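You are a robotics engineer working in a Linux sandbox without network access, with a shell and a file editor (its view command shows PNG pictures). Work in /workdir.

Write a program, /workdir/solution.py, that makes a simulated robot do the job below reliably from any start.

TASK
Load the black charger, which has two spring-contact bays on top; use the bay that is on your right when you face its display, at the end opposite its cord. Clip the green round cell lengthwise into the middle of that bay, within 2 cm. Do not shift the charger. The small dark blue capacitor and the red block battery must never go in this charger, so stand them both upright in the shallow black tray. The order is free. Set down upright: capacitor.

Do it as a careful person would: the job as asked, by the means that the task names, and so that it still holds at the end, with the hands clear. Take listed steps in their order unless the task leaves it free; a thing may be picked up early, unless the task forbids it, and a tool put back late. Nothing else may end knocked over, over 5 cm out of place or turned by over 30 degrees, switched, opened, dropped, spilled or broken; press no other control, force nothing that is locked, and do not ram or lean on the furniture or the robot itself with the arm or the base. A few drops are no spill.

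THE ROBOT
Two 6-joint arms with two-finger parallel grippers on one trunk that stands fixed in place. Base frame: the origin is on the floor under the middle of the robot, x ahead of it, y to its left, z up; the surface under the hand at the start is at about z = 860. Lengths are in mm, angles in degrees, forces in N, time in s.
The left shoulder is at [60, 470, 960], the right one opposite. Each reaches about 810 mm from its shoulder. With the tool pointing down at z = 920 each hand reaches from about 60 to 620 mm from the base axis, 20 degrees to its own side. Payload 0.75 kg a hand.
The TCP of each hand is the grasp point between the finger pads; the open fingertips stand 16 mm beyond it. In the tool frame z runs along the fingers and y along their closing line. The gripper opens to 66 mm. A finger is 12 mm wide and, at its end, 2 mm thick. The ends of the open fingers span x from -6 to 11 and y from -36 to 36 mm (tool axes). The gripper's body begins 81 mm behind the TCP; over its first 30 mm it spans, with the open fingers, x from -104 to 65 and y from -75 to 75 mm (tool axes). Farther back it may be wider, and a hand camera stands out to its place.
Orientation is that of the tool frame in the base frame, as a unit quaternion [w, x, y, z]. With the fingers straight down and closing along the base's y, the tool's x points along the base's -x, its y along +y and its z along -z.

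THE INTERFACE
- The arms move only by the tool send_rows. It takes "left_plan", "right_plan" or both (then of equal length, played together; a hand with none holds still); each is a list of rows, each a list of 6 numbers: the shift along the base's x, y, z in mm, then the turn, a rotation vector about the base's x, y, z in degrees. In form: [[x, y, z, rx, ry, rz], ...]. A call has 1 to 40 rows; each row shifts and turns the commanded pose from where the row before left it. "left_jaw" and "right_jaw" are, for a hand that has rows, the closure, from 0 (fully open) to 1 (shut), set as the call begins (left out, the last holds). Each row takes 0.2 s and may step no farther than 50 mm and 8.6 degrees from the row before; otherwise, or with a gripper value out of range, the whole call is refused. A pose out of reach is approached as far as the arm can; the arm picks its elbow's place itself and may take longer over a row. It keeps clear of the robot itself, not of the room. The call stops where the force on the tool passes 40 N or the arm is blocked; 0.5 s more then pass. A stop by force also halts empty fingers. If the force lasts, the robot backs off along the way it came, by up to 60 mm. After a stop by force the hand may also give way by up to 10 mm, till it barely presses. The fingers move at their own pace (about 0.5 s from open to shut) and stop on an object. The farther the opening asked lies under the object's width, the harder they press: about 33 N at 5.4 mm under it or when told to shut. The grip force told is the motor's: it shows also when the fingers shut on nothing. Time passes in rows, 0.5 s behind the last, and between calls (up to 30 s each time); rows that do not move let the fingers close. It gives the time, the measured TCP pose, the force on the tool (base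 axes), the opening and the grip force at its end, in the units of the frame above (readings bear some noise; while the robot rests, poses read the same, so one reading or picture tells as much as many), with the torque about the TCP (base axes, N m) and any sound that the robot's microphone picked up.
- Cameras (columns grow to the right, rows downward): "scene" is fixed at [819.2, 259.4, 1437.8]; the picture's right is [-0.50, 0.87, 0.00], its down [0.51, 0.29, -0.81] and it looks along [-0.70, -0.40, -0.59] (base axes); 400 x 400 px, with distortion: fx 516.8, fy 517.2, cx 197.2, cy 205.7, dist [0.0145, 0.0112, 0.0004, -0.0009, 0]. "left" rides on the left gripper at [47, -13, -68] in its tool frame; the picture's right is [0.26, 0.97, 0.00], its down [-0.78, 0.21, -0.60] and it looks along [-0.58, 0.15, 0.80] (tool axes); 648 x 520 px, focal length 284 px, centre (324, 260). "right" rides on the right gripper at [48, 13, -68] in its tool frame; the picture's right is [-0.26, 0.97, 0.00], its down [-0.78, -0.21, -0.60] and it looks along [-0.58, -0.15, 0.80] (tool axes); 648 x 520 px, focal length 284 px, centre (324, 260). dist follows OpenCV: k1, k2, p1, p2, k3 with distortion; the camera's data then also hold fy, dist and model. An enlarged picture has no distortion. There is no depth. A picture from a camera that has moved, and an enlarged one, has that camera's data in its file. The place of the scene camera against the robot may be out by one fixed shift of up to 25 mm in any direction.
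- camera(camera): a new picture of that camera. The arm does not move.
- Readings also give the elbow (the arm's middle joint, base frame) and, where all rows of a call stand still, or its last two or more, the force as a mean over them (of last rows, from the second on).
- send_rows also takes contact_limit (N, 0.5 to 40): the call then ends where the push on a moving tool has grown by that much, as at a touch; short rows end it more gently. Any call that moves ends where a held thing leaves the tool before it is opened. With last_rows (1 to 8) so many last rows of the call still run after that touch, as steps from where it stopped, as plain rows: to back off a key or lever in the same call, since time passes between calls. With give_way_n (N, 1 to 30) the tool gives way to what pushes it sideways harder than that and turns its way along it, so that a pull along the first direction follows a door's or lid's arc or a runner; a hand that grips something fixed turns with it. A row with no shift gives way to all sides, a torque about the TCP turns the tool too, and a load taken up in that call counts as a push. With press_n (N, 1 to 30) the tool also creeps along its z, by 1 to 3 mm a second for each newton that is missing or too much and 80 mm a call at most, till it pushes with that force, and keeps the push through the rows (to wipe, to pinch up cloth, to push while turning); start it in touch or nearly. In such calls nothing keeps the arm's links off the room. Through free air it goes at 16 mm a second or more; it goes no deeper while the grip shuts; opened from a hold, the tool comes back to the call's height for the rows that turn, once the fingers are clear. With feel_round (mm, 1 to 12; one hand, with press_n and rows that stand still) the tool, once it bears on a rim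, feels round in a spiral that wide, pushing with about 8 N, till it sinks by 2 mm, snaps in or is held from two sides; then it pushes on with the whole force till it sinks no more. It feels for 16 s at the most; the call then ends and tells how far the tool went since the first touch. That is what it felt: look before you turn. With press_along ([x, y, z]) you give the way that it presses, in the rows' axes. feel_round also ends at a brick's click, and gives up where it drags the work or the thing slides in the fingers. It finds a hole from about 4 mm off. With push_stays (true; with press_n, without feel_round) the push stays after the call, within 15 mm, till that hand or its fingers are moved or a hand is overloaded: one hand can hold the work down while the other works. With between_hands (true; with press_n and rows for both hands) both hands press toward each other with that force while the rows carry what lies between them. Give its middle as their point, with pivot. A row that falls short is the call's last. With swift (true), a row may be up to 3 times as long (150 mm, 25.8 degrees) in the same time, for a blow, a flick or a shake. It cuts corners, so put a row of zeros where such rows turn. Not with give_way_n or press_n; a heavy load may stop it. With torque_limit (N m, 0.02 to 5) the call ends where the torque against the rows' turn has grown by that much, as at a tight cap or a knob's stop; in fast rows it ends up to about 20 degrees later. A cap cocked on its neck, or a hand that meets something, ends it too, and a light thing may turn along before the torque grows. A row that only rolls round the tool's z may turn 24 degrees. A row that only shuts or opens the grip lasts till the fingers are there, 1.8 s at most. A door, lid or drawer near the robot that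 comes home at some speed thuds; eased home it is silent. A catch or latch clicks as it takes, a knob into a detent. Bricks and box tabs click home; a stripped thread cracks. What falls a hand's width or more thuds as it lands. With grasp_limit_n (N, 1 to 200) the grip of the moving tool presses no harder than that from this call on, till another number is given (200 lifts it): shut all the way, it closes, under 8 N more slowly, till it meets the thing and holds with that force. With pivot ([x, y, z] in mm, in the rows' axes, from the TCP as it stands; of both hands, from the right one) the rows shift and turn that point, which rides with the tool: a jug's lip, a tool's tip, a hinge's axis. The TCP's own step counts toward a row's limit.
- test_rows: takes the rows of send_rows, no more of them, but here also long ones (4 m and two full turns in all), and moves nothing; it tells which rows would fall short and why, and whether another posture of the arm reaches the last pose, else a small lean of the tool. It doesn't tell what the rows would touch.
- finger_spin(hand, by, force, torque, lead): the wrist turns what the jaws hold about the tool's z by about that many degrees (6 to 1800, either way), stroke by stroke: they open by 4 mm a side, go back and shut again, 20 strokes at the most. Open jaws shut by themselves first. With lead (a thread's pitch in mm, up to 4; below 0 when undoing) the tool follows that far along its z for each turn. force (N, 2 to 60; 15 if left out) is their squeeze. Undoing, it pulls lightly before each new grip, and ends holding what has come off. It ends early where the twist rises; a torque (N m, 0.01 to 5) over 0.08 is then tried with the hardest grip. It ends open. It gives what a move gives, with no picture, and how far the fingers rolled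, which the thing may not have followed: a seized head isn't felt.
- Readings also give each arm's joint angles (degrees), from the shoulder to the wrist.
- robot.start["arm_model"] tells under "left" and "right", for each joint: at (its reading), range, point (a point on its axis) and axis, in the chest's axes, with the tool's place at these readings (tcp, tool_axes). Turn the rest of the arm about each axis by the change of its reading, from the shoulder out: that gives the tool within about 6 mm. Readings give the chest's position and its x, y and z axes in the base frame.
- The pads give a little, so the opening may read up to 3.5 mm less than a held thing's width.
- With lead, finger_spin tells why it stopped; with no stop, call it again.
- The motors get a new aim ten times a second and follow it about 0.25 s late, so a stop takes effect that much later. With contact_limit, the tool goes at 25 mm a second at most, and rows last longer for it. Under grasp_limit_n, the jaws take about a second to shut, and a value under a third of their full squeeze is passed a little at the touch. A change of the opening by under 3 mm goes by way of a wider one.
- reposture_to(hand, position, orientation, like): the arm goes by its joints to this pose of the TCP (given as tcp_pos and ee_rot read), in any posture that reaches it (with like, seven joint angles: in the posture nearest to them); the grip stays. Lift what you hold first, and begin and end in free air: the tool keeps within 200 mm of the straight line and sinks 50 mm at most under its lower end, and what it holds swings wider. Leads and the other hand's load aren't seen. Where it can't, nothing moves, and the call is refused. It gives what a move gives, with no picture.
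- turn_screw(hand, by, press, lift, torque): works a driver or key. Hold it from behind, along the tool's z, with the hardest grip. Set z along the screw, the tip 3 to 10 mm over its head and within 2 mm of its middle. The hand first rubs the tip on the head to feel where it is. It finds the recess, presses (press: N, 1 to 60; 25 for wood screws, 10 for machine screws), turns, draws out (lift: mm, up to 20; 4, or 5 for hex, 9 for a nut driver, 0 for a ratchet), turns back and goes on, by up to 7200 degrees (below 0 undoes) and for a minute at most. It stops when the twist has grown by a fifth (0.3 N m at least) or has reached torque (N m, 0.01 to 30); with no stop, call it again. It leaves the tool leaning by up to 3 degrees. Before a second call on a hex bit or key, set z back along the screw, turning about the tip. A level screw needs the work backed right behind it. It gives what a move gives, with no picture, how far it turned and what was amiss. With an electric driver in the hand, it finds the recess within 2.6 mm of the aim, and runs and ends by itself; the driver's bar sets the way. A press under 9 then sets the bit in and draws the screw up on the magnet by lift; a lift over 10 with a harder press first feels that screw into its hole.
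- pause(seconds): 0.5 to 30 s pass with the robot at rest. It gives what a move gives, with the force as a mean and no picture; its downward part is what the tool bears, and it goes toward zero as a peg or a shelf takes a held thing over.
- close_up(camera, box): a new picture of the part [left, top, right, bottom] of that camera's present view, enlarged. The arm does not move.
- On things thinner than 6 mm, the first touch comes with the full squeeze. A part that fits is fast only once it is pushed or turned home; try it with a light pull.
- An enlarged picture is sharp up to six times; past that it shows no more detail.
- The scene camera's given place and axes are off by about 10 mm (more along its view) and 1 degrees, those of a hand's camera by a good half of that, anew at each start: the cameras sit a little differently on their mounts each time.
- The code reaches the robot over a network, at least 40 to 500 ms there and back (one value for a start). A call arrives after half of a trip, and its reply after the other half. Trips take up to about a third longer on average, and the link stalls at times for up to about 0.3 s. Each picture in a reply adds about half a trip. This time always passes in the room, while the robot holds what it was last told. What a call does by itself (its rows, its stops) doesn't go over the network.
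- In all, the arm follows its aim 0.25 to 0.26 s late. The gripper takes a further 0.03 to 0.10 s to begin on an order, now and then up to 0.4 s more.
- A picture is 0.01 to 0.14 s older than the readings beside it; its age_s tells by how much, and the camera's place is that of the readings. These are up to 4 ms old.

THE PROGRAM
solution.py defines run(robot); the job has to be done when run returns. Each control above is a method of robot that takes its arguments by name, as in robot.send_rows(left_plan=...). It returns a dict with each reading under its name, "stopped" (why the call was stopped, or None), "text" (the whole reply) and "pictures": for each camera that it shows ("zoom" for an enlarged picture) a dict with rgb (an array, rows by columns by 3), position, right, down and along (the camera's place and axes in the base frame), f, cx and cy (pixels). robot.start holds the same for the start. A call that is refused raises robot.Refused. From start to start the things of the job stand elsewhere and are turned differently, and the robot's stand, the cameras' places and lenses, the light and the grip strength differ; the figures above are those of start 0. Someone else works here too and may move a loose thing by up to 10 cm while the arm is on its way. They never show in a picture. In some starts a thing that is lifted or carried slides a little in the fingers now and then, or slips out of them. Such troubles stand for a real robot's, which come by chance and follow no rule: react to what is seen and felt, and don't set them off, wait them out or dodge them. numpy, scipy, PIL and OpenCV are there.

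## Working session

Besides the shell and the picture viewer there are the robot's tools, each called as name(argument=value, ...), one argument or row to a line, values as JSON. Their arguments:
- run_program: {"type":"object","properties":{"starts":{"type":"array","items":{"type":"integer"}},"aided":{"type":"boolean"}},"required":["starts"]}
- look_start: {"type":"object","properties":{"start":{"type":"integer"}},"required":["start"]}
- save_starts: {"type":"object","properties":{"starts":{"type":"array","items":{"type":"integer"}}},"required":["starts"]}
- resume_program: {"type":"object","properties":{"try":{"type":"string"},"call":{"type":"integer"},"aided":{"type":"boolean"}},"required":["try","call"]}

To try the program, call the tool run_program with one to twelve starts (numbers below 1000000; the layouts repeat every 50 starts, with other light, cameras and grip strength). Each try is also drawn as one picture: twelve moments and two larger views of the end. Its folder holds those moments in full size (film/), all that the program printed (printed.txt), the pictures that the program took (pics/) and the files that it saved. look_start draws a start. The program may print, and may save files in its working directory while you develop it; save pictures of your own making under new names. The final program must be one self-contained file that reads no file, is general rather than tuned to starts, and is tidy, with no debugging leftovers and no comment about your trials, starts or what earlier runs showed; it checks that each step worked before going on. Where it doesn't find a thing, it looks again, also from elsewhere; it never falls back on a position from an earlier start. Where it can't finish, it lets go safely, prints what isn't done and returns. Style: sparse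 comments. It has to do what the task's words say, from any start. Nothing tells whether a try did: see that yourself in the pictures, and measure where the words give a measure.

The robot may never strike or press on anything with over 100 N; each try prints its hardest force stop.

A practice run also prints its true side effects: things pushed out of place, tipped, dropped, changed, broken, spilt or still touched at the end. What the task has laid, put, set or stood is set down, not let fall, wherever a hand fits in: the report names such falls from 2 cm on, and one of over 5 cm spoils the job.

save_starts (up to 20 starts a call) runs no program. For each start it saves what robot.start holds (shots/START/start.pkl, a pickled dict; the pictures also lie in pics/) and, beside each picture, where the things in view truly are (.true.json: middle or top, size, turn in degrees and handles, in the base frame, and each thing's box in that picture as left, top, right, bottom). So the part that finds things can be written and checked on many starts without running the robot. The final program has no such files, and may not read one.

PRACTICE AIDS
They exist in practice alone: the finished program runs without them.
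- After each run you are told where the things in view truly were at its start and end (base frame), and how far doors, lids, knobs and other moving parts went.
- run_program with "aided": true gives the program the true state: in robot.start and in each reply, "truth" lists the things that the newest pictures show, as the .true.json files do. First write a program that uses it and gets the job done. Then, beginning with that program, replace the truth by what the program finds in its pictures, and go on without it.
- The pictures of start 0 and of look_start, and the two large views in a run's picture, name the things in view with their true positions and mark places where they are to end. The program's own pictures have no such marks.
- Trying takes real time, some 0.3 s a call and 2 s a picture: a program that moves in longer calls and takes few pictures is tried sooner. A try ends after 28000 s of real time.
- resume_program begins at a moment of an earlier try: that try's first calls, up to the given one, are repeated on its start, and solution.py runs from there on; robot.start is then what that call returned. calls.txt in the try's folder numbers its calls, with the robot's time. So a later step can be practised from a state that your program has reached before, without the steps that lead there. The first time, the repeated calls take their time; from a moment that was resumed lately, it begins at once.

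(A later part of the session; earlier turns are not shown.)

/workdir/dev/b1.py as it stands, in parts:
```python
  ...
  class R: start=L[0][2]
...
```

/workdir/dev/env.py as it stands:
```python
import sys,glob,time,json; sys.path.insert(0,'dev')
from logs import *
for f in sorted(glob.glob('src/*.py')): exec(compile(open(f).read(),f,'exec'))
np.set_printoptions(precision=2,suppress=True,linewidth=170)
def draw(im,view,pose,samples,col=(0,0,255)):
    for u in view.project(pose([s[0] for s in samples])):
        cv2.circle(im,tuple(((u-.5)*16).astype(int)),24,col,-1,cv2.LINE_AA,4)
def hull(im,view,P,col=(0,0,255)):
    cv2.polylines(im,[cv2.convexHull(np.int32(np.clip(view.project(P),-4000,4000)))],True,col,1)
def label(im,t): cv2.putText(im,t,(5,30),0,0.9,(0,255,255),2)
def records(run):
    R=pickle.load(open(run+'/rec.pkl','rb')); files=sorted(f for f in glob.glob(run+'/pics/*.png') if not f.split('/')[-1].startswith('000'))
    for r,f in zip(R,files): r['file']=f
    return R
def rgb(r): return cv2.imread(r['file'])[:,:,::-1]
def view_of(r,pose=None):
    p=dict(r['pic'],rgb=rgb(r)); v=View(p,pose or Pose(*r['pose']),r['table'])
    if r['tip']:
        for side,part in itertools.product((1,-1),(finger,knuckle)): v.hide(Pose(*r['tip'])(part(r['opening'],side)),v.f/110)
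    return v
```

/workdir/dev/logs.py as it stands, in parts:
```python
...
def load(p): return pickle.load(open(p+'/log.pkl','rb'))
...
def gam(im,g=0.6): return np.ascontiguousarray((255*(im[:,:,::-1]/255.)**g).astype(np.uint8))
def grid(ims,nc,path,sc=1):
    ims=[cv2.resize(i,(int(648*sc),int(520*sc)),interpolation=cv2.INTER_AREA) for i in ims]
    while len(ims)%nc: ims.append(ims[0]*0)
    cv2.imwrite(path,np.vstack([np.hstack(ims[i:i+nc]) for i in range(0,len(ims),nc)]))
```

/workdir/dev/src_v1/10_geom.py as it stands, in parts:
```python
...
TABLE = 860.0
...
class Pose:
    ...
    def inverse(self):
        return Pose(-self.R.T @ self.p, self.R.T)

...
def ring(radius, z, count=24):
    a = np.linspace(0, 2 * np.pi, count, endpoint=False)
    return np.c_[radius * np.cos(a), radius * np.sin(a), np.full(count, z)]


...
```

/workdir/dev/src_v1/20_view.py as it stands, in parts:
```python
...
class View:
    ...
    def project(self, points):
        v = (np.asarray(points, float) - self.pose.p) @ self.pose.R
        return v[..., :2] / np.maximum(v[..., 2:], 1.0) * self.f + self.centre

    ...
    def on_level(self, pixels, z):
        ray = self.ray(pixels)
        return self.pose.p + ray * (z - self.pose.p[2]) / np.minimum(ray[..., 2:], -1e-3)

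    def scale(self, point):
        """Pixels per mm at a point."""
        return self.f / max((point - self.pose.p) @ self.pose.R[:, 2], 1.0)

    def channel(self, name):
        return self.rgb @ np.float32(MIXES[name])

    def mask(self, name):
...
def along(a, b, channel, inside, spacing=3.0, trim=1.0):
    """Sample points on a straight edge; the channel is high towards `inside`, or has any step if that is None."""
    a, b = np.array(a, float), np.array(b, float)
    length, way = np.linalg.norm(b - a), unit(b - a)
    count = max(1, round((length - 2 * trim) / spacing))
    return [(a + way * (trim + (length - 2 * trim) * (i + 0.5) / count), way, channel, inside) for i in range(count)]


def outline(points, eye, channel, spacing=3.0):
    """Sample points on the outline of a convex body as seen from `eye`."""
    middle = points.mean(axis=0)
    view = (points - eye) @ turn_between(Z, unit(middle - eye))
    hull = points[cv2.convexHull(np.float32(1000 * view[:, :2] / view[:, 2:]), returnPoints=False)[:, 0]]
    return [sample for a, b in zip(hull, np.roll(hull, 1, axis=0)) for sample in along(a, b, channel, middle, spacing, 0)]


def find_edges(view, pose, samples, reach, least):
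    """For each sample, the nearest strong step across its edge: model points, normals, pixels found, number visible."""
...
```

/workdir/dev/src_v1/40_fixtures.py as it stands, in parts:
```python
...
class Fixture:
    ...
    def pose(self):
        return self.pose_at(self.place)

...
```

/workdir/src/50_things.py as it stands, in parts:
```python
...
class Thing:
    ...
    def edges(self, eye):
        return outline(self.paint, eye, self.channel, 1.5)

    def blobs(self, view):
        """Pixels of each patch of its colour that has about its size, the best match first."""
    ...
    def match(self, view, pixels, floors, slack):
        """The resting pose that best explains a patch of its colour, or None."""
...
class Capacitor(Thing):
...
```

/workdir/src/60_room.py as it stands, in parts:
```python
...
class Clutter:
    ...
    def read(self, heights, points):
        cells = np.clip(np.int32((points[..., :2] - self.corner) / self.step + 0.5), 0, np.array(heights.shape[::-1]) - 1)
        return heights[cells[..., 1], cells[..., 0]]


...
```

run_program(
  starts=[0],
  aided=true,
)

```text
start 0: the program ran to its end; ended at 184 s after 122 calls; force stops 0; side effects: none; picture: runs/010_start0/film.png
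truly, at the start (base frame, mm): rechargeable cell middle [368.0, -72.0, 867.0], turned 0.0 degrees; right charger bay top [448.0, 50.0, 896.0], turned 0.0 degrees; capacitor middle [279.0, 98.0, 875.0], turned 64.0 degrees; antistatic tray top [380.0, -200.0, 863.0], turned 0.0 degrees; block battery middle [362.0, 200.0, 884.0], turned 26.0 degrees; antistatic tray middle [380.0, -200.0, 871.0], turned 0.0 degrees; left contact spring middle [413.0, 25.0, 903.0], slid to -0.0 (shut 0.0, open 3.0); cell charger middle [430.0, 50.0, 883.0], turned 0.0 degrees; right contact spring middle [448.0, 25.0, 903.0], slid to -0.0 (shut 0.0, open 3.0); cell charger cord middle [451.0, 202.0, 878.0]; antistatic brush middle [490.0, 220.0, 868.0], turned 0.0 degrees; cell charger plug middle [440.0, 300.0, 881.0], turned 0.0 degrees; supply lead plug middle [538.0, 0.0, 863.0], turned -90.0 degrees; cleaning cloth middle [318.0, 368.0, 861.0]; four-port controller board middle [576.0, -324.0, 882.0], turned -90.0 degrees; blue audio board middle [535.0, 282.0, 865.0], turned -98.0 degrees
truly, at the end (base frame, mm): rechargeable cell middle [368.0, -72.0, 867.0], turned 0.0 degrees; right charger bay top [448.0, 50.0, 896.0], turned 0.0 degrees; capacitor middle [279.0, 98.0, 875.0], turned 64.0 degrees; antistatic tray top [380.0, -200.0, 863.0], turned 0.0 degrees; block battery middle [346.0, -199.0, 888.0], turned 28.0 degrees; blue audio board middle [535.0, 282.0, 865.0], turned -98.0 degrees; antistatic brush middle [490.0, 220.0, 868.0], turned 0.0 degrees; cell charger plug middle [440.0, 300.0, 881.0], turned 0.0 degrees; cell charger cord middle [451.0, 202.0, 878.0]; ultrasonic bath power switch middle [617.0, 374.0, 891.0], turned to -12.0 degrees (shut -12.0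, open 12.0); lab beaker middle [525.0, 440.0, 907.0], turned -90.0 degrees; bath start button middle [620.0, 422.0, 892.0], slid to -0.0 (shut 0.0, open 2.0); bath lid middle [683.0, 440.0, 984.0], turned to -0.0 degrees (shut 0.0, open 105.0); ultrasonic bath middle [685.0, 440.0, 920.0], turned -90.0 degrees; cleaning cloth middle [318.0, 368.0, 861.0]; cell charger middle [430.0, 50.0, 883.0], turned 0.0 degrees
truly, parts that move: left contact spring slides from 0 (shut) to 3 (open) mm: -0 at the start, -0 to -0 on the way, -0 at the end; right contact spring slides from 0 (shut) to 3 (open) mm: -0 at the start, -0 to -0 on the way, -0 at the end; ultrasonic bath power switch turns from -12 (shut) to 12 (open) degrees: -12 at the start, -12 to -12 on the way, -12 at the end; fan push switch slides from 0 (shut) to 3 (open) mm: -0 at the start, -0 to -0 on the way, -0 at the end; disc hub turns from 0 (shut) to 360 (open) degrees: -0 at the start, -0 to -0 on the way, -0 at the end; fan rotor turns from 0 (shut) to 360 (open) degrees: 0 at the start, 0 to 0 on the way, 0 at the end; bath start button slides from 0 (shut) to 2 (open) mm: -0 at the start, -0 to -0 on the way, -0 at the end; bath lid turns from 0 (shut) to 105 (open) degrees: -0 at the start, -0 to -0 on the way, -0 at the end
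```

```bash
cd /workdir; cat runs/010_start0/notes.txt | cut -c1-230
```

```text
grip 4 24.5 0.1 [240.3 399.8 959.1] y0 p0 r0
learn 9 left charger share 0.99 165 miss [437.7  55.8   0.2   2.6  -1.8   1.7] surprise 1.0 True [429.3  41.8   2.5]
learn 12 left charger share 0.99 143 miss [-0.2 -1.9  0.1 -0.6 -0.1 -0.1] surprise 1.1 True [427.3  41.2   1.7]
learn 15 left charger share 1.00 144 miss [-1.4 -0.8 -1.2  0.1 -0.2  0.2] surprise 3.4 True [420.2  38.6  -0.4]
learn 19 left tray share 0.94 101 miss [ 360.2 -209.8    2.7    0.     0.3   -0.8] surprise 2.4 True [ 359.4 -209.4   -1.2]
grip 23 24.0 0.0 [ 242.6 -402.1  959.2] y0 p0 r0
learn 28 right tray share 1.00 108 miss [ 18.2 -11.1  -0.6  -4.6   3.3   3.6] surprise 8.0 True [ 389.4 -196.8    1.6]
learn 31 right tray share 1.00 103 miss [ 0.7  0.6  0.1 -0.8 -0.   0.2] surprise 0.6 True [ 391.4 -195.7    1.8]
learn 34 right tray share 1.00 103 miss [ 1.3 -0.7 -0.5  0.5 -0.  -0.1] surprise 0.6 True [ 390.8 -196.1    1.8]
learn 37 right charger share 0.78 144 miss [-1.1 -1.1  0.6 -0.  -0.3 -0.3] surprise 0.9 True [438.9  54.8   1.4]
spot 39 right battery True [367.4 201.2 881.4] z [-0. -0.  1.] err [ 5.4  1.2 -2.6]
spot 41 right capacitor True [286.5 101.7 867.7] z [-0.1  1.  -0. ] err [ 7.5  3.7 -7.3]
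spot 42 right cell False
spot 44 scene cell True [386.7 -63.3 860.2] z [-0.  1. -0.] err [18.7  8.7 -6.8]
PLAN 44 battery left open 46 [368.1 199.8 881.6] y-65 p-14 r0 bench cost 8.4
spot 48 left battery True [366.5 204.7 883.1] z [-0.  0.  1.] err [ 4.5  4.7 -0.9]
spot 49 left capacitor True [285.5  98.4 868.8] z [-0.3 -1.  -0. ] err [ 6.5  0.4 -6.2]
spot 50 left cell True [378.9 -68.7 864.3] z [-0.  1.  0.] err [10.9  3.3 -2.7]
spot 53 left battery True [366.5 204.1 882.3] z [0. 0. 1.] err [ 4.5  4.1 -1.7]
settle 54 True [-0.7  0.2  1.   1.   1.  -0.2] F [-0.6 -1.2  5.2]
settle 55 True [ 0.8 -0.8  0.5  0.1  0.  -0.1] F [0.5 0.  6.5]
grip 56 25.3 33.4 [366.  203.3 881.8] y-67 p-15 r0
hold 59 share 0.93 67 [ 0.8 -0.2 -0.5] z [-11.1  -0.4 -56.2] err [ 4.6  4.4 -2.7] w 25.3
route 59 [365.2 203.6 930.3] y-68 p-15 r0 > [356.6  -0.7 929.7] y-60 p-11 r0 [-40.    1.7   0. ]
hold 62 share 0.93 67 [ 0.8 -0.2 -0.4] z [-11.2  -0.5 -56.2] err [ 8.4  3.9 -2. ] w 25.3
settle 63 True [ 1.3  0.6 -1.4 -0.  -0.   0. ] F [ 3.1 -4.6  5.7]
grip 65 36.4 0.0 [358.6  -1.1 880. ] y-60 p-11 r0
spot 69 left battery True [358.2  -1.1 882.9] z [0. 0. 1.] err [ 9.2  3.9 -1.1]
TRUTH {'centre': [349.0, -5.0, 884.0], 'yaw': 28.0, 'tilt': 0, 'foot_top_z': [860.0, 908.0]}
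PLAN 69 battery right open 37.5 [359.6  -0.4 883.1] y25 p-14 r0 tray cost 1.2
spot 73 right battery True [359.1  -2.6 881.8] z [-0.  0.  1.] err [10.1  2.4 -2.2]
spot 74 right capacitor True [286.8  97.1 872.6] z [ 0. -0.  1.] err [ 7.8 -0.9 -2.4]
spot 75 right cell True [380.  -69.5 865.4] z [-0.  1. -0.] err [12.   2.5 -1.6]
spot 78 right battery True [359.9  -0.7 883.3] z [-0.  0.  1.] err [10.9  4.3 -0.7]
settle 78 True [ 0.5 -0.1  0.8 -0.1 -0.1  0.2] F [1.7 3.7 6.5]
settle 79 True [ 0.2 -0.3  0.4  0.2 -0.  -0.1] F [0.3 2.1 4.7]
grip 80 16.5 32.9 [361.3   0.1 882.6] y30 p-15 r0
hold 83 share 0.92 61 [1.7 0.  0.6] z [-14.9  -0.3 -55.3] err [10.2  3.6 -3.3] w 16.5
route 83 [361.5   0.4 953. ] y30 p-15 r0 > [ 360.3 -196.1  953. ] y30 p-15 r0 [-0.  0.  0.]
learn 86 right tray share 0.97 66 miss [-1.4  0.6 -0.1 -0.5 -0.1 -0.1] surprise 1.0 True [ 390.4 -195.8    1.5]
hold 88 share 0.91 60 [ 1.8 -0.   0.4] z [-14.7  -0.4 -55.4] err [12.5  4.6 -2.4] w 16.5
settle 89 True [-1.   0.3  1.1  0.  -0.2 -0. ] F [2.4 1.5 5.2]
grip 91 27.1 0.1 [ 358.1 -195.6  883.4] y29 p-14 r0
spot 95 right battery True [ 358.2 -194.8  885.9] z [-0.  0.  1.] err [12.2  4.2 -2.1]
TRUTH {'centre': [346.0, -199.0, 888.0], 'yaw': 28.0, 'tilt': 0, 'foot_top_z': [864.0, 912.0]}
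PLAN 95 capacitor right open 35 [287.3  98.3 869.8] y67 p-15 r0 tray cost 3.3
spot 99 right capacitor False
spot 102 right capacitor False
spot 104 scene capacitor True [307.4 108.2 872.6] z [0. 0. 1.] err [28.4 10.2 -2.4]
PLAN 104 capacitor right open 35 [309.4 109.6 870.3] y37 p-29 r0 tray cost 4.7
spot 107 right capacitor True [293.2 102.3 867.3] z [ 0.9  0.5 -0. ] err [14.2  4.3 -7.7]
spot 107 right battery False
spot 107 right cell False
PLAN 107 capacitor left open 35 [293.2 102.3 862.8] y29 p0 r0 bench cost 15.9
spot 111 left capacitor True [286.2  98.7 873.9] z [0. 0. 1.] err [ 7.2  0.7 -1.1]
spot 111 left battery False
spot 111 left cell False
PLAN 111 capacitor right open 35 [286.7  99.9 871.1] y68 p-14 r0 tray cost 3.7
spot 116 right capacitor True [526.6 276.3 866.7] z [-0.1 -1.  -0. ] err [247.6 178.3  -8.3]
spot 116 right battery False
spot 116 right cell False
PLAN 116 capacitor left open 24 [526.6 276.3 862.2] y84 p0 r0 bench cost 18.3
spot 119 left capacitor False
spot 120 left capacitor False
spot 122 scene capacitor True [307.5 108.2 872.7] z [0. 0. 1.] err [28.5 10.2 -2.3]
Traceback (most recent call last):
  File "solution.py", line 1290, in run
    arm,site=job.take(t); job.deliver(arm,site); room.spot(arm,t); note('TRUTH',tr(t.name))
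             ~~~~~~~~^^^
  File "solution.py", line 1162, in take
    arm, grasp, site = self.reach(thing)
                       ~~~~~~~~~~^^^^^^^
  File "solution.py", line 1144, in reach
    raise Trouble(f"the {thing.name} keeps showing in another place")
<run_path>.Trouble: the capacitor keeps showing in another place
```

View /workdir/runs/010_start0/film.png

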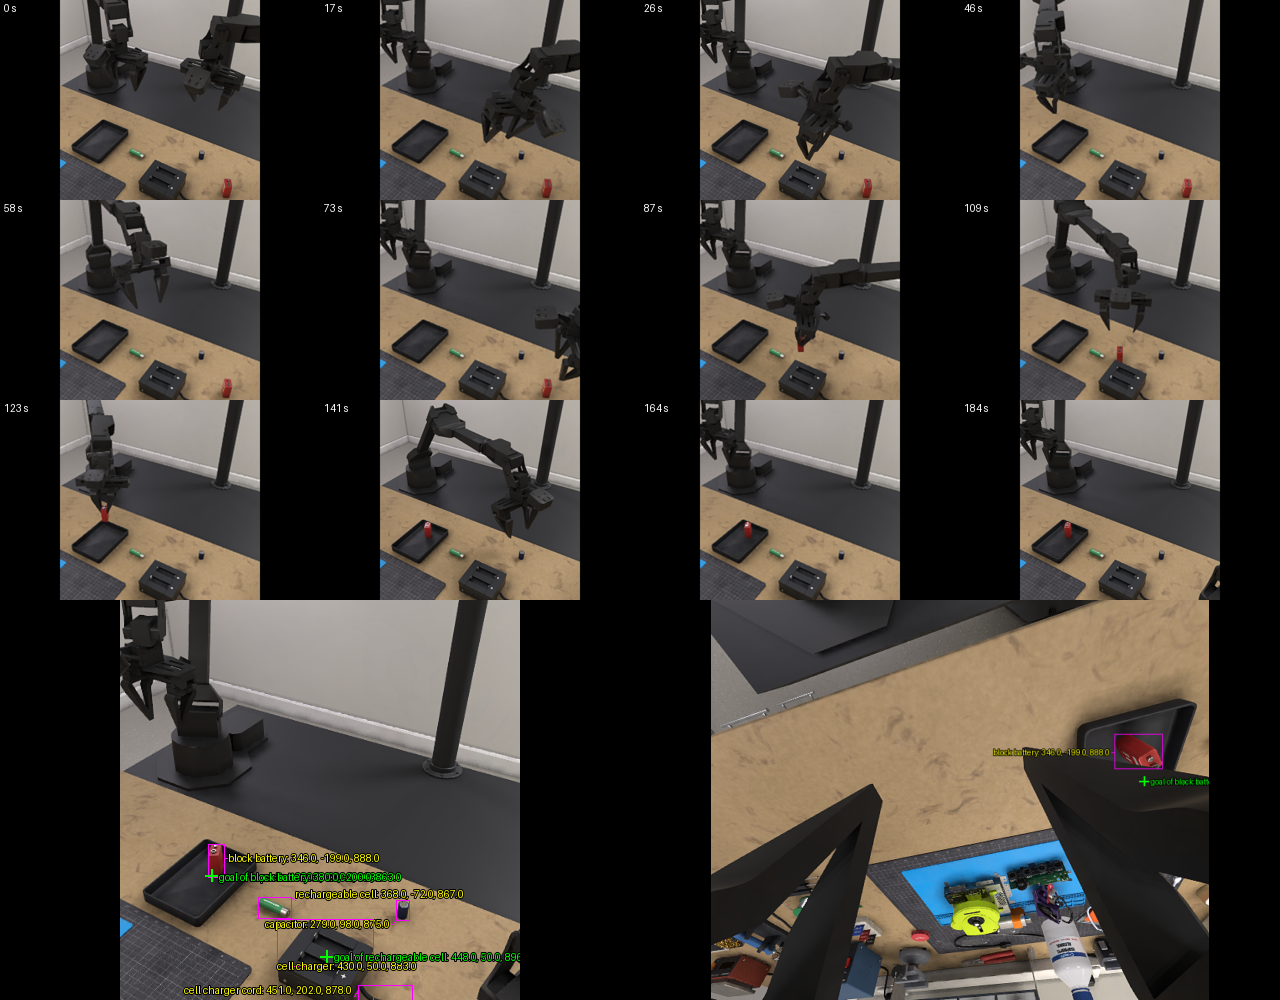

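```bash
cd /workdir; cat > dev/show.py <<'EOF'
exec(open('dev/env.py').read())
run=glob.glob('runs/%s*'%sys.argv[1])[0]; R={r['n']:r for r in records(run)}
ims=[]
for n in map(int,sys.argv[2:]):
    im=gam(cv2.imread(R[n]['file'])); im=cv2.resize(im,(648,520)); label(im,str(n)+R[n]['cam'][0]); ims.append(im)
cv2.imwrite('pics/show.png',grid(ims,3 if len(ims)>4 else 2) )
EOF
cat dev/logs.py; python3 dev/show.py 010 98 99 101 102 106 107 115 116 49
```

```text
import pickle,numpy as np,cv2
def load(p): return pickle.load(open(p+'/log.pkl','rb'))
def pics(L):
    last=L[0][2]; out=[]
    for n,k,r,x in L:
        if 'left_tcp_pos' in r: last=r; lx=x
        if n in('camera','close_up'):
            for c,p in r['pictures'].items(): out.append((k['camera'],n,p,last,lx))
    return out
def gam(im,g=0.6): return np.ascontiguousarray((255*(im[:,:,::-1]/255.)**g).astype(np.uint8))
def grid(ims,nc,path,sc=1):
    ims=[cv2.resize(i,(int(648*sc),int(520*sc)),interpolation=cv2.INTER_AREA) for i in ims]
    while len(ims)%nc: ims.append(ims[0]*0)
    cv2.imwrite(path,np.vstack([np.hstack(ims[i:i+nc]) for i in range(0,len(ims),nc)]))Traceback (most recent call last):
  File "/workdir/dev/show.py", line 6, in <module>
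    cv2.imwrite('pics/show.png',grid(ims,3 if len(ims)>4 else 2) )
                                ~~~~^^^^^^^^^^^^^^^^^^^^^^^^^^^^
TypeError: grid() missing 1 required positional argument: 'path'
```

```bash
cd /workdir; cat > dev/show.py <<'EOF'
exec(open('dev/env.py').read())
run=glob.glob('runs/%s*'%sys.argv[1])[0]; R={r['n']:r for r in records(run)}
ims=[]
for n in map(int,sys.argv[2:]):
    im=gam(rgb(R[n]),0.7); im=cv2.resize(im,(648,520)); label(im,str(n)+R[n]['cam'][0]); ims.append(im)
grid(ims,3 if len(ims)>4 else 2,'pics/show.png',0.75 if len(ims)>4 else 1)
EOF
python3 dev/show.py 010 98 99 101 102 106 107 115 116 49
```

```text
(no output)
```

View /workdir/pics/show.png

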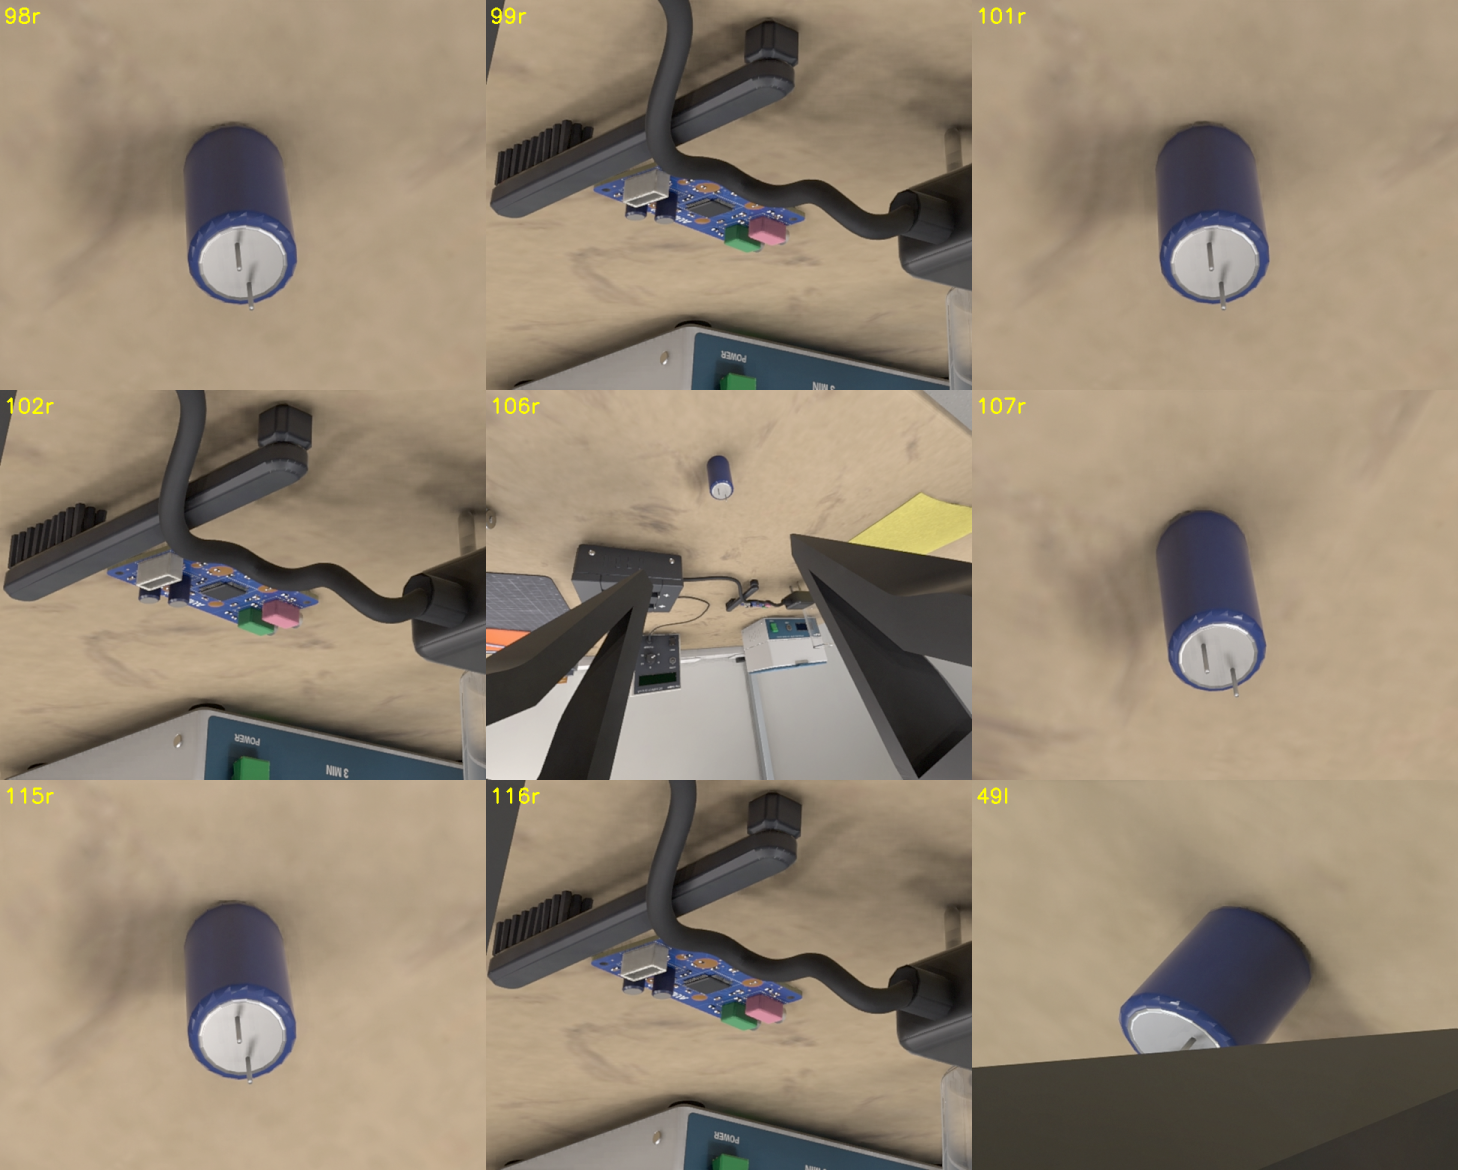

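```bash
cd /workdir; cat > dev/b7.py <<'EOF'
exec(open('dev/env.py').read())
run=glob.glob('runs/%s*'%sys.argv[1])[0]; R={r['n']:r for r in records(run)}
T={'c':Capacitor,'b':Battery,'e':Cell}[sys.argv[2]]()
ims=[]
_fe=fit_edges
def fit_edges(view,guess,*a,**k):
    f=_fe(view,guess,*a,**k); print('   guess',guess.p,guess.R[:,2],'fit',f.pose.p,f.pose.R[:,2],'%.2f'%f.share,f.count); return f
for n in map(int,sys.argv[3:]):
    v=view_of(R[n]); im=gam(rgb(R[n]),0.7); m=v.mask(T.colour); im[m]=im[m]//2+np.uint8([0,100,0])
    for b in T.blobs(v)[:1]:
        p=T.match(v,b,[TABLE],np.array([1,1,1,.3,.3,.3])); print(n,None if p is None else (p.p,p.R[:,2]))
        if p is not None: hull(im,v,p(T.paint))
    label(im,str(n)); ims.append(im)
grid(ims,3,'pics/show.png',0.7)
EOF
python3 dev/b7.py 010 c 98 107 49 116 41 111
```

```text
   guess [288.11 101.13 872.2 ] [0. 0. 1.] fit [287.95 100.72 872.45] [ 0. -0.  1.] 0.00 0
   guess [290.55 104.89 867.5 ] [0.5  0.87 0.  ] fit [290.2  105.12 865.81] [ 0.51  0.86 -0.  ] 0.36 20
   guess [290.68 104.78 867.5 ] [0.71 0.71 0.  ] fit [291.3  104.36 866.27] [ 0.62  0.78 -0.  ] 0.43 24
   guess [290.55 104.89 867.5 ] [-0.5  -0.87  0.  ] fit [290.2  105.12 865.81] [-0.51 -0.86  0.  ] 0.36 20
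98 None
   guess [289.23 100.73 872.2 ] [0. 0. 1.] fit [288.6  100.   872.62] [-0. -0.  1.] 0.39 22
   guess [293.9  103.49 867.5 ] [0.87 0.5  0.  ] fit [293.18 102.33 867.27] [ 0.87  0.49 -0.  ] 0.50 28
   guess [293.95 103.1  867.5 ] [0.97 0.26 0.  ] fit [293.93 102.28 866.58] [ 0.9   0.44 -0.  ] 0.54 30
   guess [293.9  103.49 867.5 ] [-0.87 -0.5   0.  ] fit [293.18 102.33 867.27] [-0.87 -0.49  0.  ] 0.50 28
107 (array([293.18, 102.33, 867.27]), array([ 0.87,  0.49, -0.  ]))
   guess [286.32 102.66 872.2 ] [0. 0. 1.] fit [286.58 101.83 872.09] [-0.  0.  1.] 0.40 16
   guess [284.83  97.23 867.5 ] [-0.26 -0.97  0.  ] fit [285.45  98.29 868.65] [-0.26 -0.97 -0.  ] 0.71 29
   guess [284.83  97.23 867.5 ] [0.26 0.97 0.  ] fit [285.45  98.29 868.65] [0.26 0.97 0.  ] 0.71 29
   guess [285.27  96.09 867.5 ] [-0. -1.  0.] fit [285.42  98.21 868.56] [-0.26 -0.97 -0.  ] 0.71 29
49 (array([285.45,  98.29, 868.65]), array([-0.26, -0.97, -0.  ]))
   guess [526.15 277.3  867.5 ] [ 0.26 -0.97  0.  ] fit [526.42 276.12 866.76] [-0.1  -0.99 -0.  ] 0.50 28
   guess [526.24 277.43 867.5 ] [-0. -1.  0.] fit [526.5  276.12 866.72] [-0.11 -0.99  0.  ] 0.50 28
   guess [526.15 277.3  867.5 ] [-0.26  0.97  0.  ] fit [526.42 276.12 866.76] [0.1  0.99 0.  ] 0.50 28
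   guess [526.24 277.43 867.5 ] [0. 1. 0.] fit [526.5  276.12 866.72] [ 0.11  0.99 -0.  ] 0.50 28
116 (array([526.42, 276.12, 866.76]), array([-0.1 , -0.99, -0.  ]))
   guess [287.34  97.64 872.2 ] [0. 0. 1.] fit [287.27  97.15 872.33] [-0.  0.  1.] 0.05 3
   guess [286.87 102.63 867.5 ] [0. 1. 0.] fit [286.78 102.   867.15] [-0.11  0.99 -0.  ] 0.46 26
   guess [286.8  102.37 867.5 ] [-0.26  0.97  0.  ] fit [286.51 101.69 867.68] [-0.13  0.99 -0.  ] 0.55 31
   guess [286.87 102.63 867.5 ] [-0. -1.  0.] fit [286.78 102.   867.15] [ 0.11 -0.99  0.  ] 0.46 26
41 (array([286.51, 101.69, 867.68]), array([-0.13,  0.99, -0.  ]))
   guess [287.9  100.61 872.2 ] [0. 0. 1.] fit [286.34  98.79 873.4 ] [0.01 0.   1.  ] 0.61 34
   guess [289.18 102.32 867.5 ] [-0.87  0.5   0.  ] fit [292.39 100.3  867.9 ] [-0.87  0.49 -0.  ] 0.21 12
   guess [289.18 102.32 867.5 ] [ 0.87 -0.5   0.  ] fit [292.39 100.3  867.9 ] [ 0.87 -0.49  0.  ] 0.21 12
   guess [289.35 102.18 867.5 ] [-0.71  0.71  0.  ] fit [286.59 105.19 867.99] [-0.69  0.72  0.  ] 0.20 11
111 (array([286.34,  98.79, 873.4 ]), array([0.01, 0.  , 1.  ]))
```

View /workdir/pics/show.png

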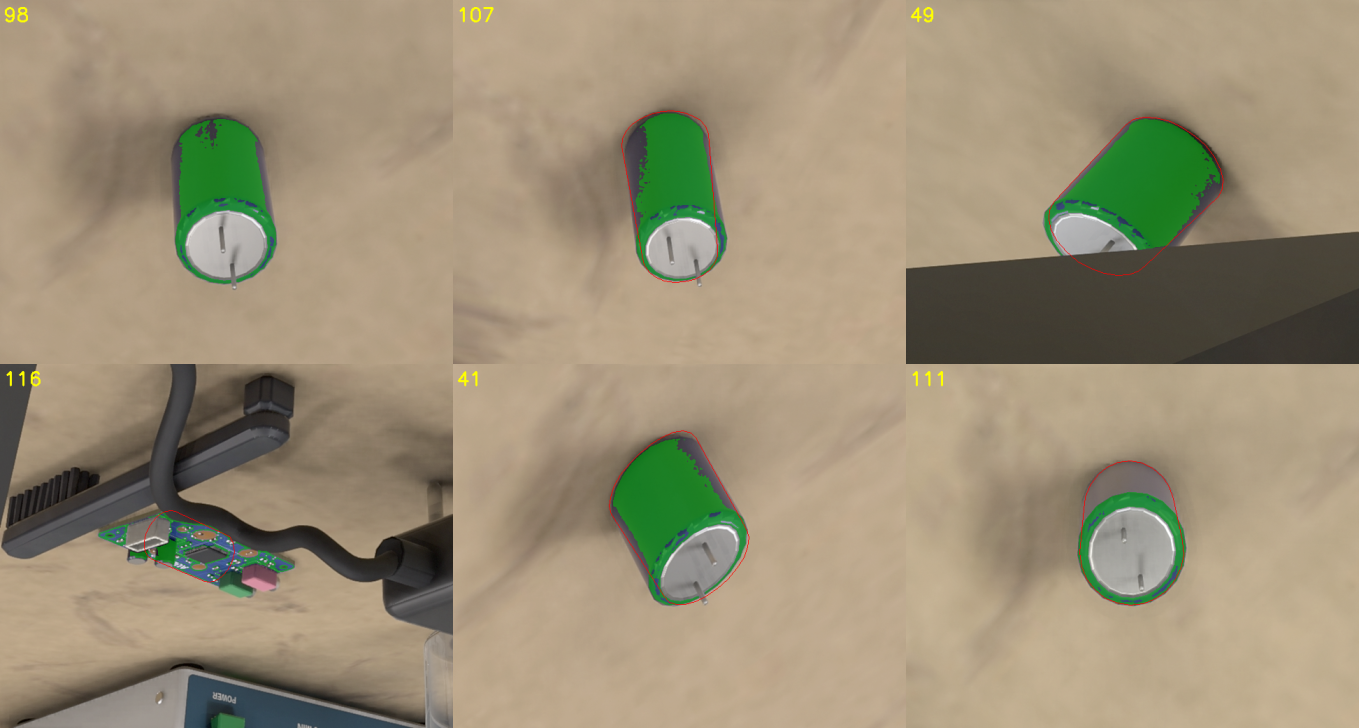

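```bash
cd /workdir; cat > dev/b8.py <<'EOF'
exec(open('dev/env.py').read())
run=glob.glob('runs/010*')[0]; R={r['n']:r for r in records(run)}
T=Capacitor(); ims=[]
for n,p in((98,[288.11,101.13,872.2]),(41,[287.34,97.64,872.2])):
    v=view_of(R[n]); pose=Pose(p)
    for spread in ([5,5,1.4,.6,.6,15],[5,5,8,3,3,15]):
        im=gam(rgb(R[n]),0.7)
        f=fit_edges(v,pose,T.edges,spread,[4,2.5,1.5,1]); print(f.pose.p,f.pose.R[:,2],f.share,v.pose.p)
        hull(im,v,f.pose(T.paint))
        pts,nn,found,vis=find_edges(v,f.pose,T.edges(f.pose.inverse()(v.pose.p)),20,0.1)
        for u in found: cv2.circle(im,tuple(np.int32(u)),2,(0,255,0),-1)
        ims.append(cv2.resize(im[110:430,124:524],(648,520)))
grid(ims,2,'pics/show.png',0.9)
EOF
python3 dev/b8.py
```

```text
[287.96 100.68 872.51] [-0. -0.  1.] 0.35714285714285715 [ 237.79   25.12 1010.68]
[285.9   97.58 877.99] [-0.04 -0.05  1.  ] 0.9464285714285714 [ 237.79   25.12 1010.68]
[287.3   97.35 872.11] [-0. -0.  1.] 0.4107142857142857 [ 307.59  -94.55 1096.11]
[287.41  95.57 874.16] [-0.01 -0.03  1.  ] 0.4642857142857143 [ 307.59  -94.55 1096.11]
```

View /workdir/pics/show.png

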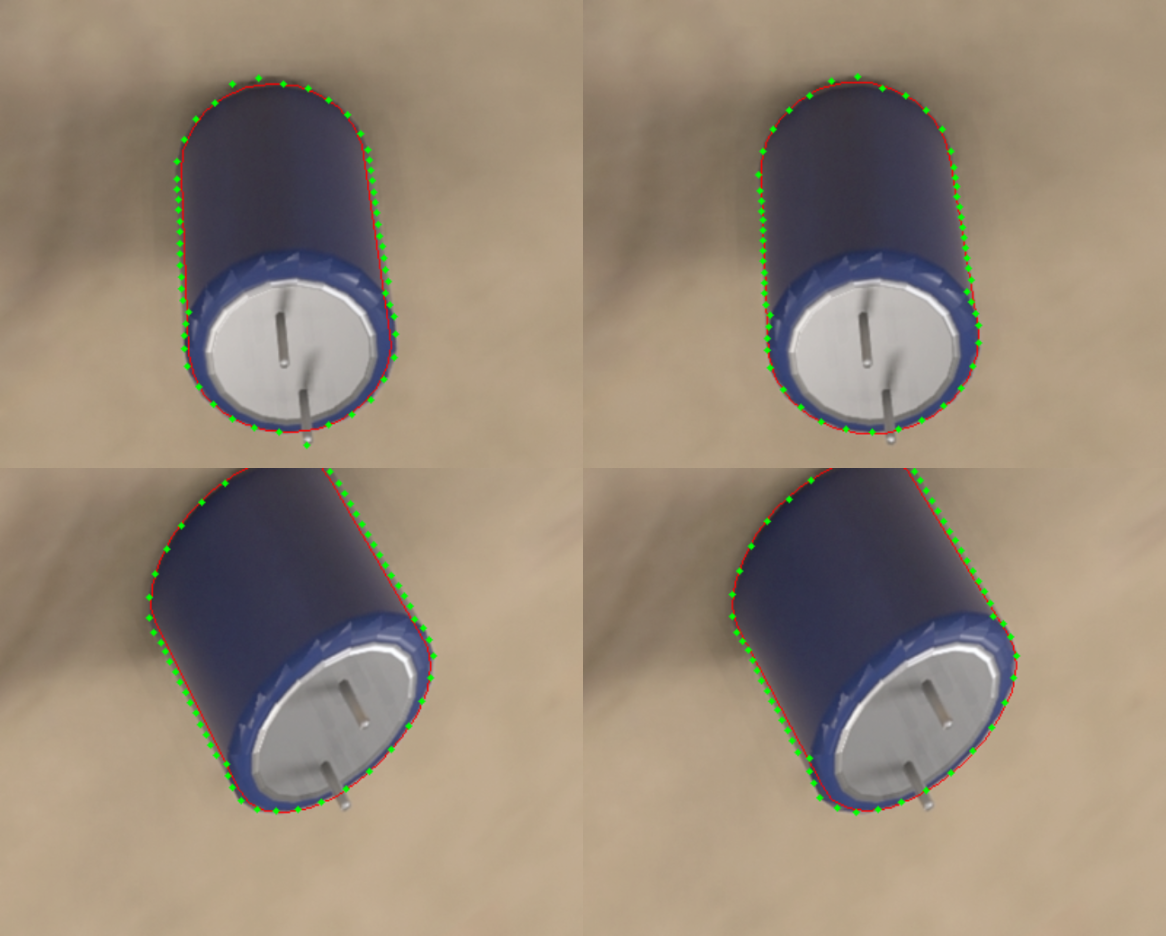

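```bash
cd /workdir; python3 - <<'EOF'
import pickle,collections,json,glob
lay=pickle.load(open('dev/lay.pkl','rb'))
for n in ('capacitor','block battery','rechargeable cell','cell charger','antistatic tray'):
    print(n,collections.Counter(tuple(lay[s][n]['size']) for s in range(40) if n in lay[s]))
print([ (s,lay[s]['capacitor']['size']) for s in (0,3,10)])
print(lay[0]['capacitor'])
EOF
cat dev/b5.py
```

```text
capacitor Counter({(15.0, 15.0, 31.0): 40})
block battery Counter({(26.0, 18.0, 48.0): 40})
rechargeable cell Counter({(14.0, 50.0, 14.0): 40})
cell charger Counter({(84.0, 96.0, 46.0): 40})
antistatic tray Counter({(150.0, 110.0, 22.0): 40})
[(0, [15.0, 15.0, 31.0]), (3, [15.0, 15.0, 31.0]), (10, [15.0, 15.0, 31.0])]
{'name': 'capacitor', 'centre': [279.0, 98.0, 875.0], 'size': [15.0, 15.0, 31.0], 'yaw': 64.0, 'tilt': 0, 'foot_top_z': [860.0, 891.0], 'box': [327, 136, 347, 161]}
exec(open('dev/env.py').read())
from scipy.optimize import minimize
NAMES={'rechargeable cell':Cell,'capacitor':Capacitor,'block battery':Battery}
D={n:[] for n in NAMES}
for run in('runs/009_start10','runs/009_start3'):
    R=records(run)
    for line in open(run+'/notes.txt'):
        n,_,i=line.strip().rpartition(' ')
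        if n not in NAMES: continue
        r=R[int(i)]; T=NAMES[n](); v=view_of(r); ch=v.channel(T.channel); v.channel=lambda name,ch=ch:ch
        D[n].append((v,T.match(v,T.blobs(v)[0],[TABLE],np.array([0,0,.1,.1,.1,1]))[1]))
def paint(n,x):
    if n=='rechargeable cell': return np.vstack([ring(x[0]-x[2],-25),ring(x[0],-25+x[2]),ring(x[0],x[1])]),867
    if n=='capacitor': return np.vstack([ring(x[0],-x[1]/2),ring(x[0],x[1]/2)]),860+x[1]/2
    return np.vstack([rounded_rectangle(x[0]-e,x[1]-e,x[2]-e,s*(x[3]/2-x[4]+e)) for s in(-1,1) for e in(0,x[4])]),860+x[3]/2
for n,x0 in(('rechargeable cell',[7,15,.3]),('capacitor',[7.5,25]),('block battery',[12.8,8.7,2.5,44,1])):
    def cost(x,pr=False):
        P,z=paint(n,x); m=lambda e:outline(P,e,'c',1.0); tot=[]
        for v,p in D[n]:
            p=Pose([*p.p[:2],z],p.R); f=fit_edges(v,p,m,[3,3,.05,.05,.05,5],[2.5,1.2]); a,b,c,_=find_edges(v,f.pose,m(f.pose.inverse()(v.pose.p)),1.5*v.scale(p.p),0.1)
            e=np.sum((v.project(f.pose(a))-c)*b,1)/v.scale(p.p); tot.append(np.mean(np.abs(e)))
        if pr: print(np.array(tot))
        return np.mean(tot)
    o=minimize(cost,x0,method='Nelder-Mead',options=dict(maxfev=90,initial_simplex=np.vstack([x0,x0+0.4*np.eye(len(x0))]))); print(n,o.x,o.fun); cost(o.x,True)
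```

```bash
cd /workdir; cat > dev/b9.py <<'EOF'
exec(open('dev/env.py').read())
from scipy.optimize import minimize
T=Capacitor(); D=[]
def add(r):
    v=view_of(r); cache={c:v.channel(c) for c in('grey','light','blue')}; v.channel=cache.get
    b=T.blobs(v)[0]; p=v.on_level((b.min(0)+b.max(0))/2,872.2); D.append((v,Pose(p),r))
for run in('runs/009_start10','runs/009_start3'):
    R=records(run)
    for line in open(run+'/notes.txt'):
        n,_,i=line.strip().rpartition(' ')
        if n=='capacitor': add(R[int(i)])
R={r['n']:r for r in records('runs/010_start0')}
for n in (98,107,41,74,111,49): add(R[n])
def model(x):
    P=np.vstack([ring(x[0],-x[1]/2),ring(x[0],x[1]/2-x[4]),ring(x[0]-x[4],x[1]/2)]); rim=ring(x[2],x[3]-x[1]/2)
    return lambda e: outline(P,e,'grey',1.5)+[s for a,b in zip(rim,np.roll(rim,1,0)) for s in along(a,b,'light',rim.mean(0),2,0)]
def cost(x,pr=False):
    m=model(x); tot=[]; ims=[]
    for v,p,r in D:
        p=Pose([*p.p[:2],860+x[1]/2]); f=fit_edges(v,p,m,[4,4,.7,.3,.3,5],[3,1.5,1]); a,b,c,_=find_edges(v,f.pose,m(f.pose.inverse()(v.pose.p)),1.2*v.scale(p.p),0.1)
        e=np.sum((v.project(f.pose(a))-c)*b,1)/v.scale(p.p); tot.append(np.mean(np.abs(e)))
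        if pr:
            print('%.2f %.2f'%(f.share,tot[-1]),f.pose.p); im=gam(rgb(r),0.7); draw(im,v,f.pose,m(f.pose.inverse()(v.pose.p)))
            u=np.int32(v.project(f.pose.p)); im=cv2.getRectSubPix(im,(400,320),(float(u[0]),float(u[1]))); ims.append(im)
    if pr: grid(ims,4,'pics/show.png',0.6)
    return np.mean(tot)
x0=np.array([7.6,24.6,6.1,24.8,0.6])
o=minimize(cost,x0,method='Nelder-Mead',options=dict(maxfev=120,initial_simplex=np.vstack([x0,x0+0.3*np.eye(len(x0))]))); print(o.x,o.fun); cost(o.x,True)
EOF
python3 dev/b9.py
```

```text
[ 7.8  24.67  6.2  24.53  0.75] 0.14814346609559897
0.80 0.25 [395.49 187.31 872.04]
0.70 0.22 [395.04 188.84 872.01]
0.85 0.18 [407.24  84.31 871.99]
0.89 0.19 [407.83  84.82 872.22]
1.00 0.09 [287.92 100.65 872.7 ]
0.97 0.08 [289.08 100.28 872.25]
0.96 0.10 [287.28  97.45 872.4 ]
0.99 0.10 [286.72  97.66 872.38]
0.84 0.18 [286.44  98.91 872.87]
0.98 0.09 [286.67 101.68 872.3 ]
```

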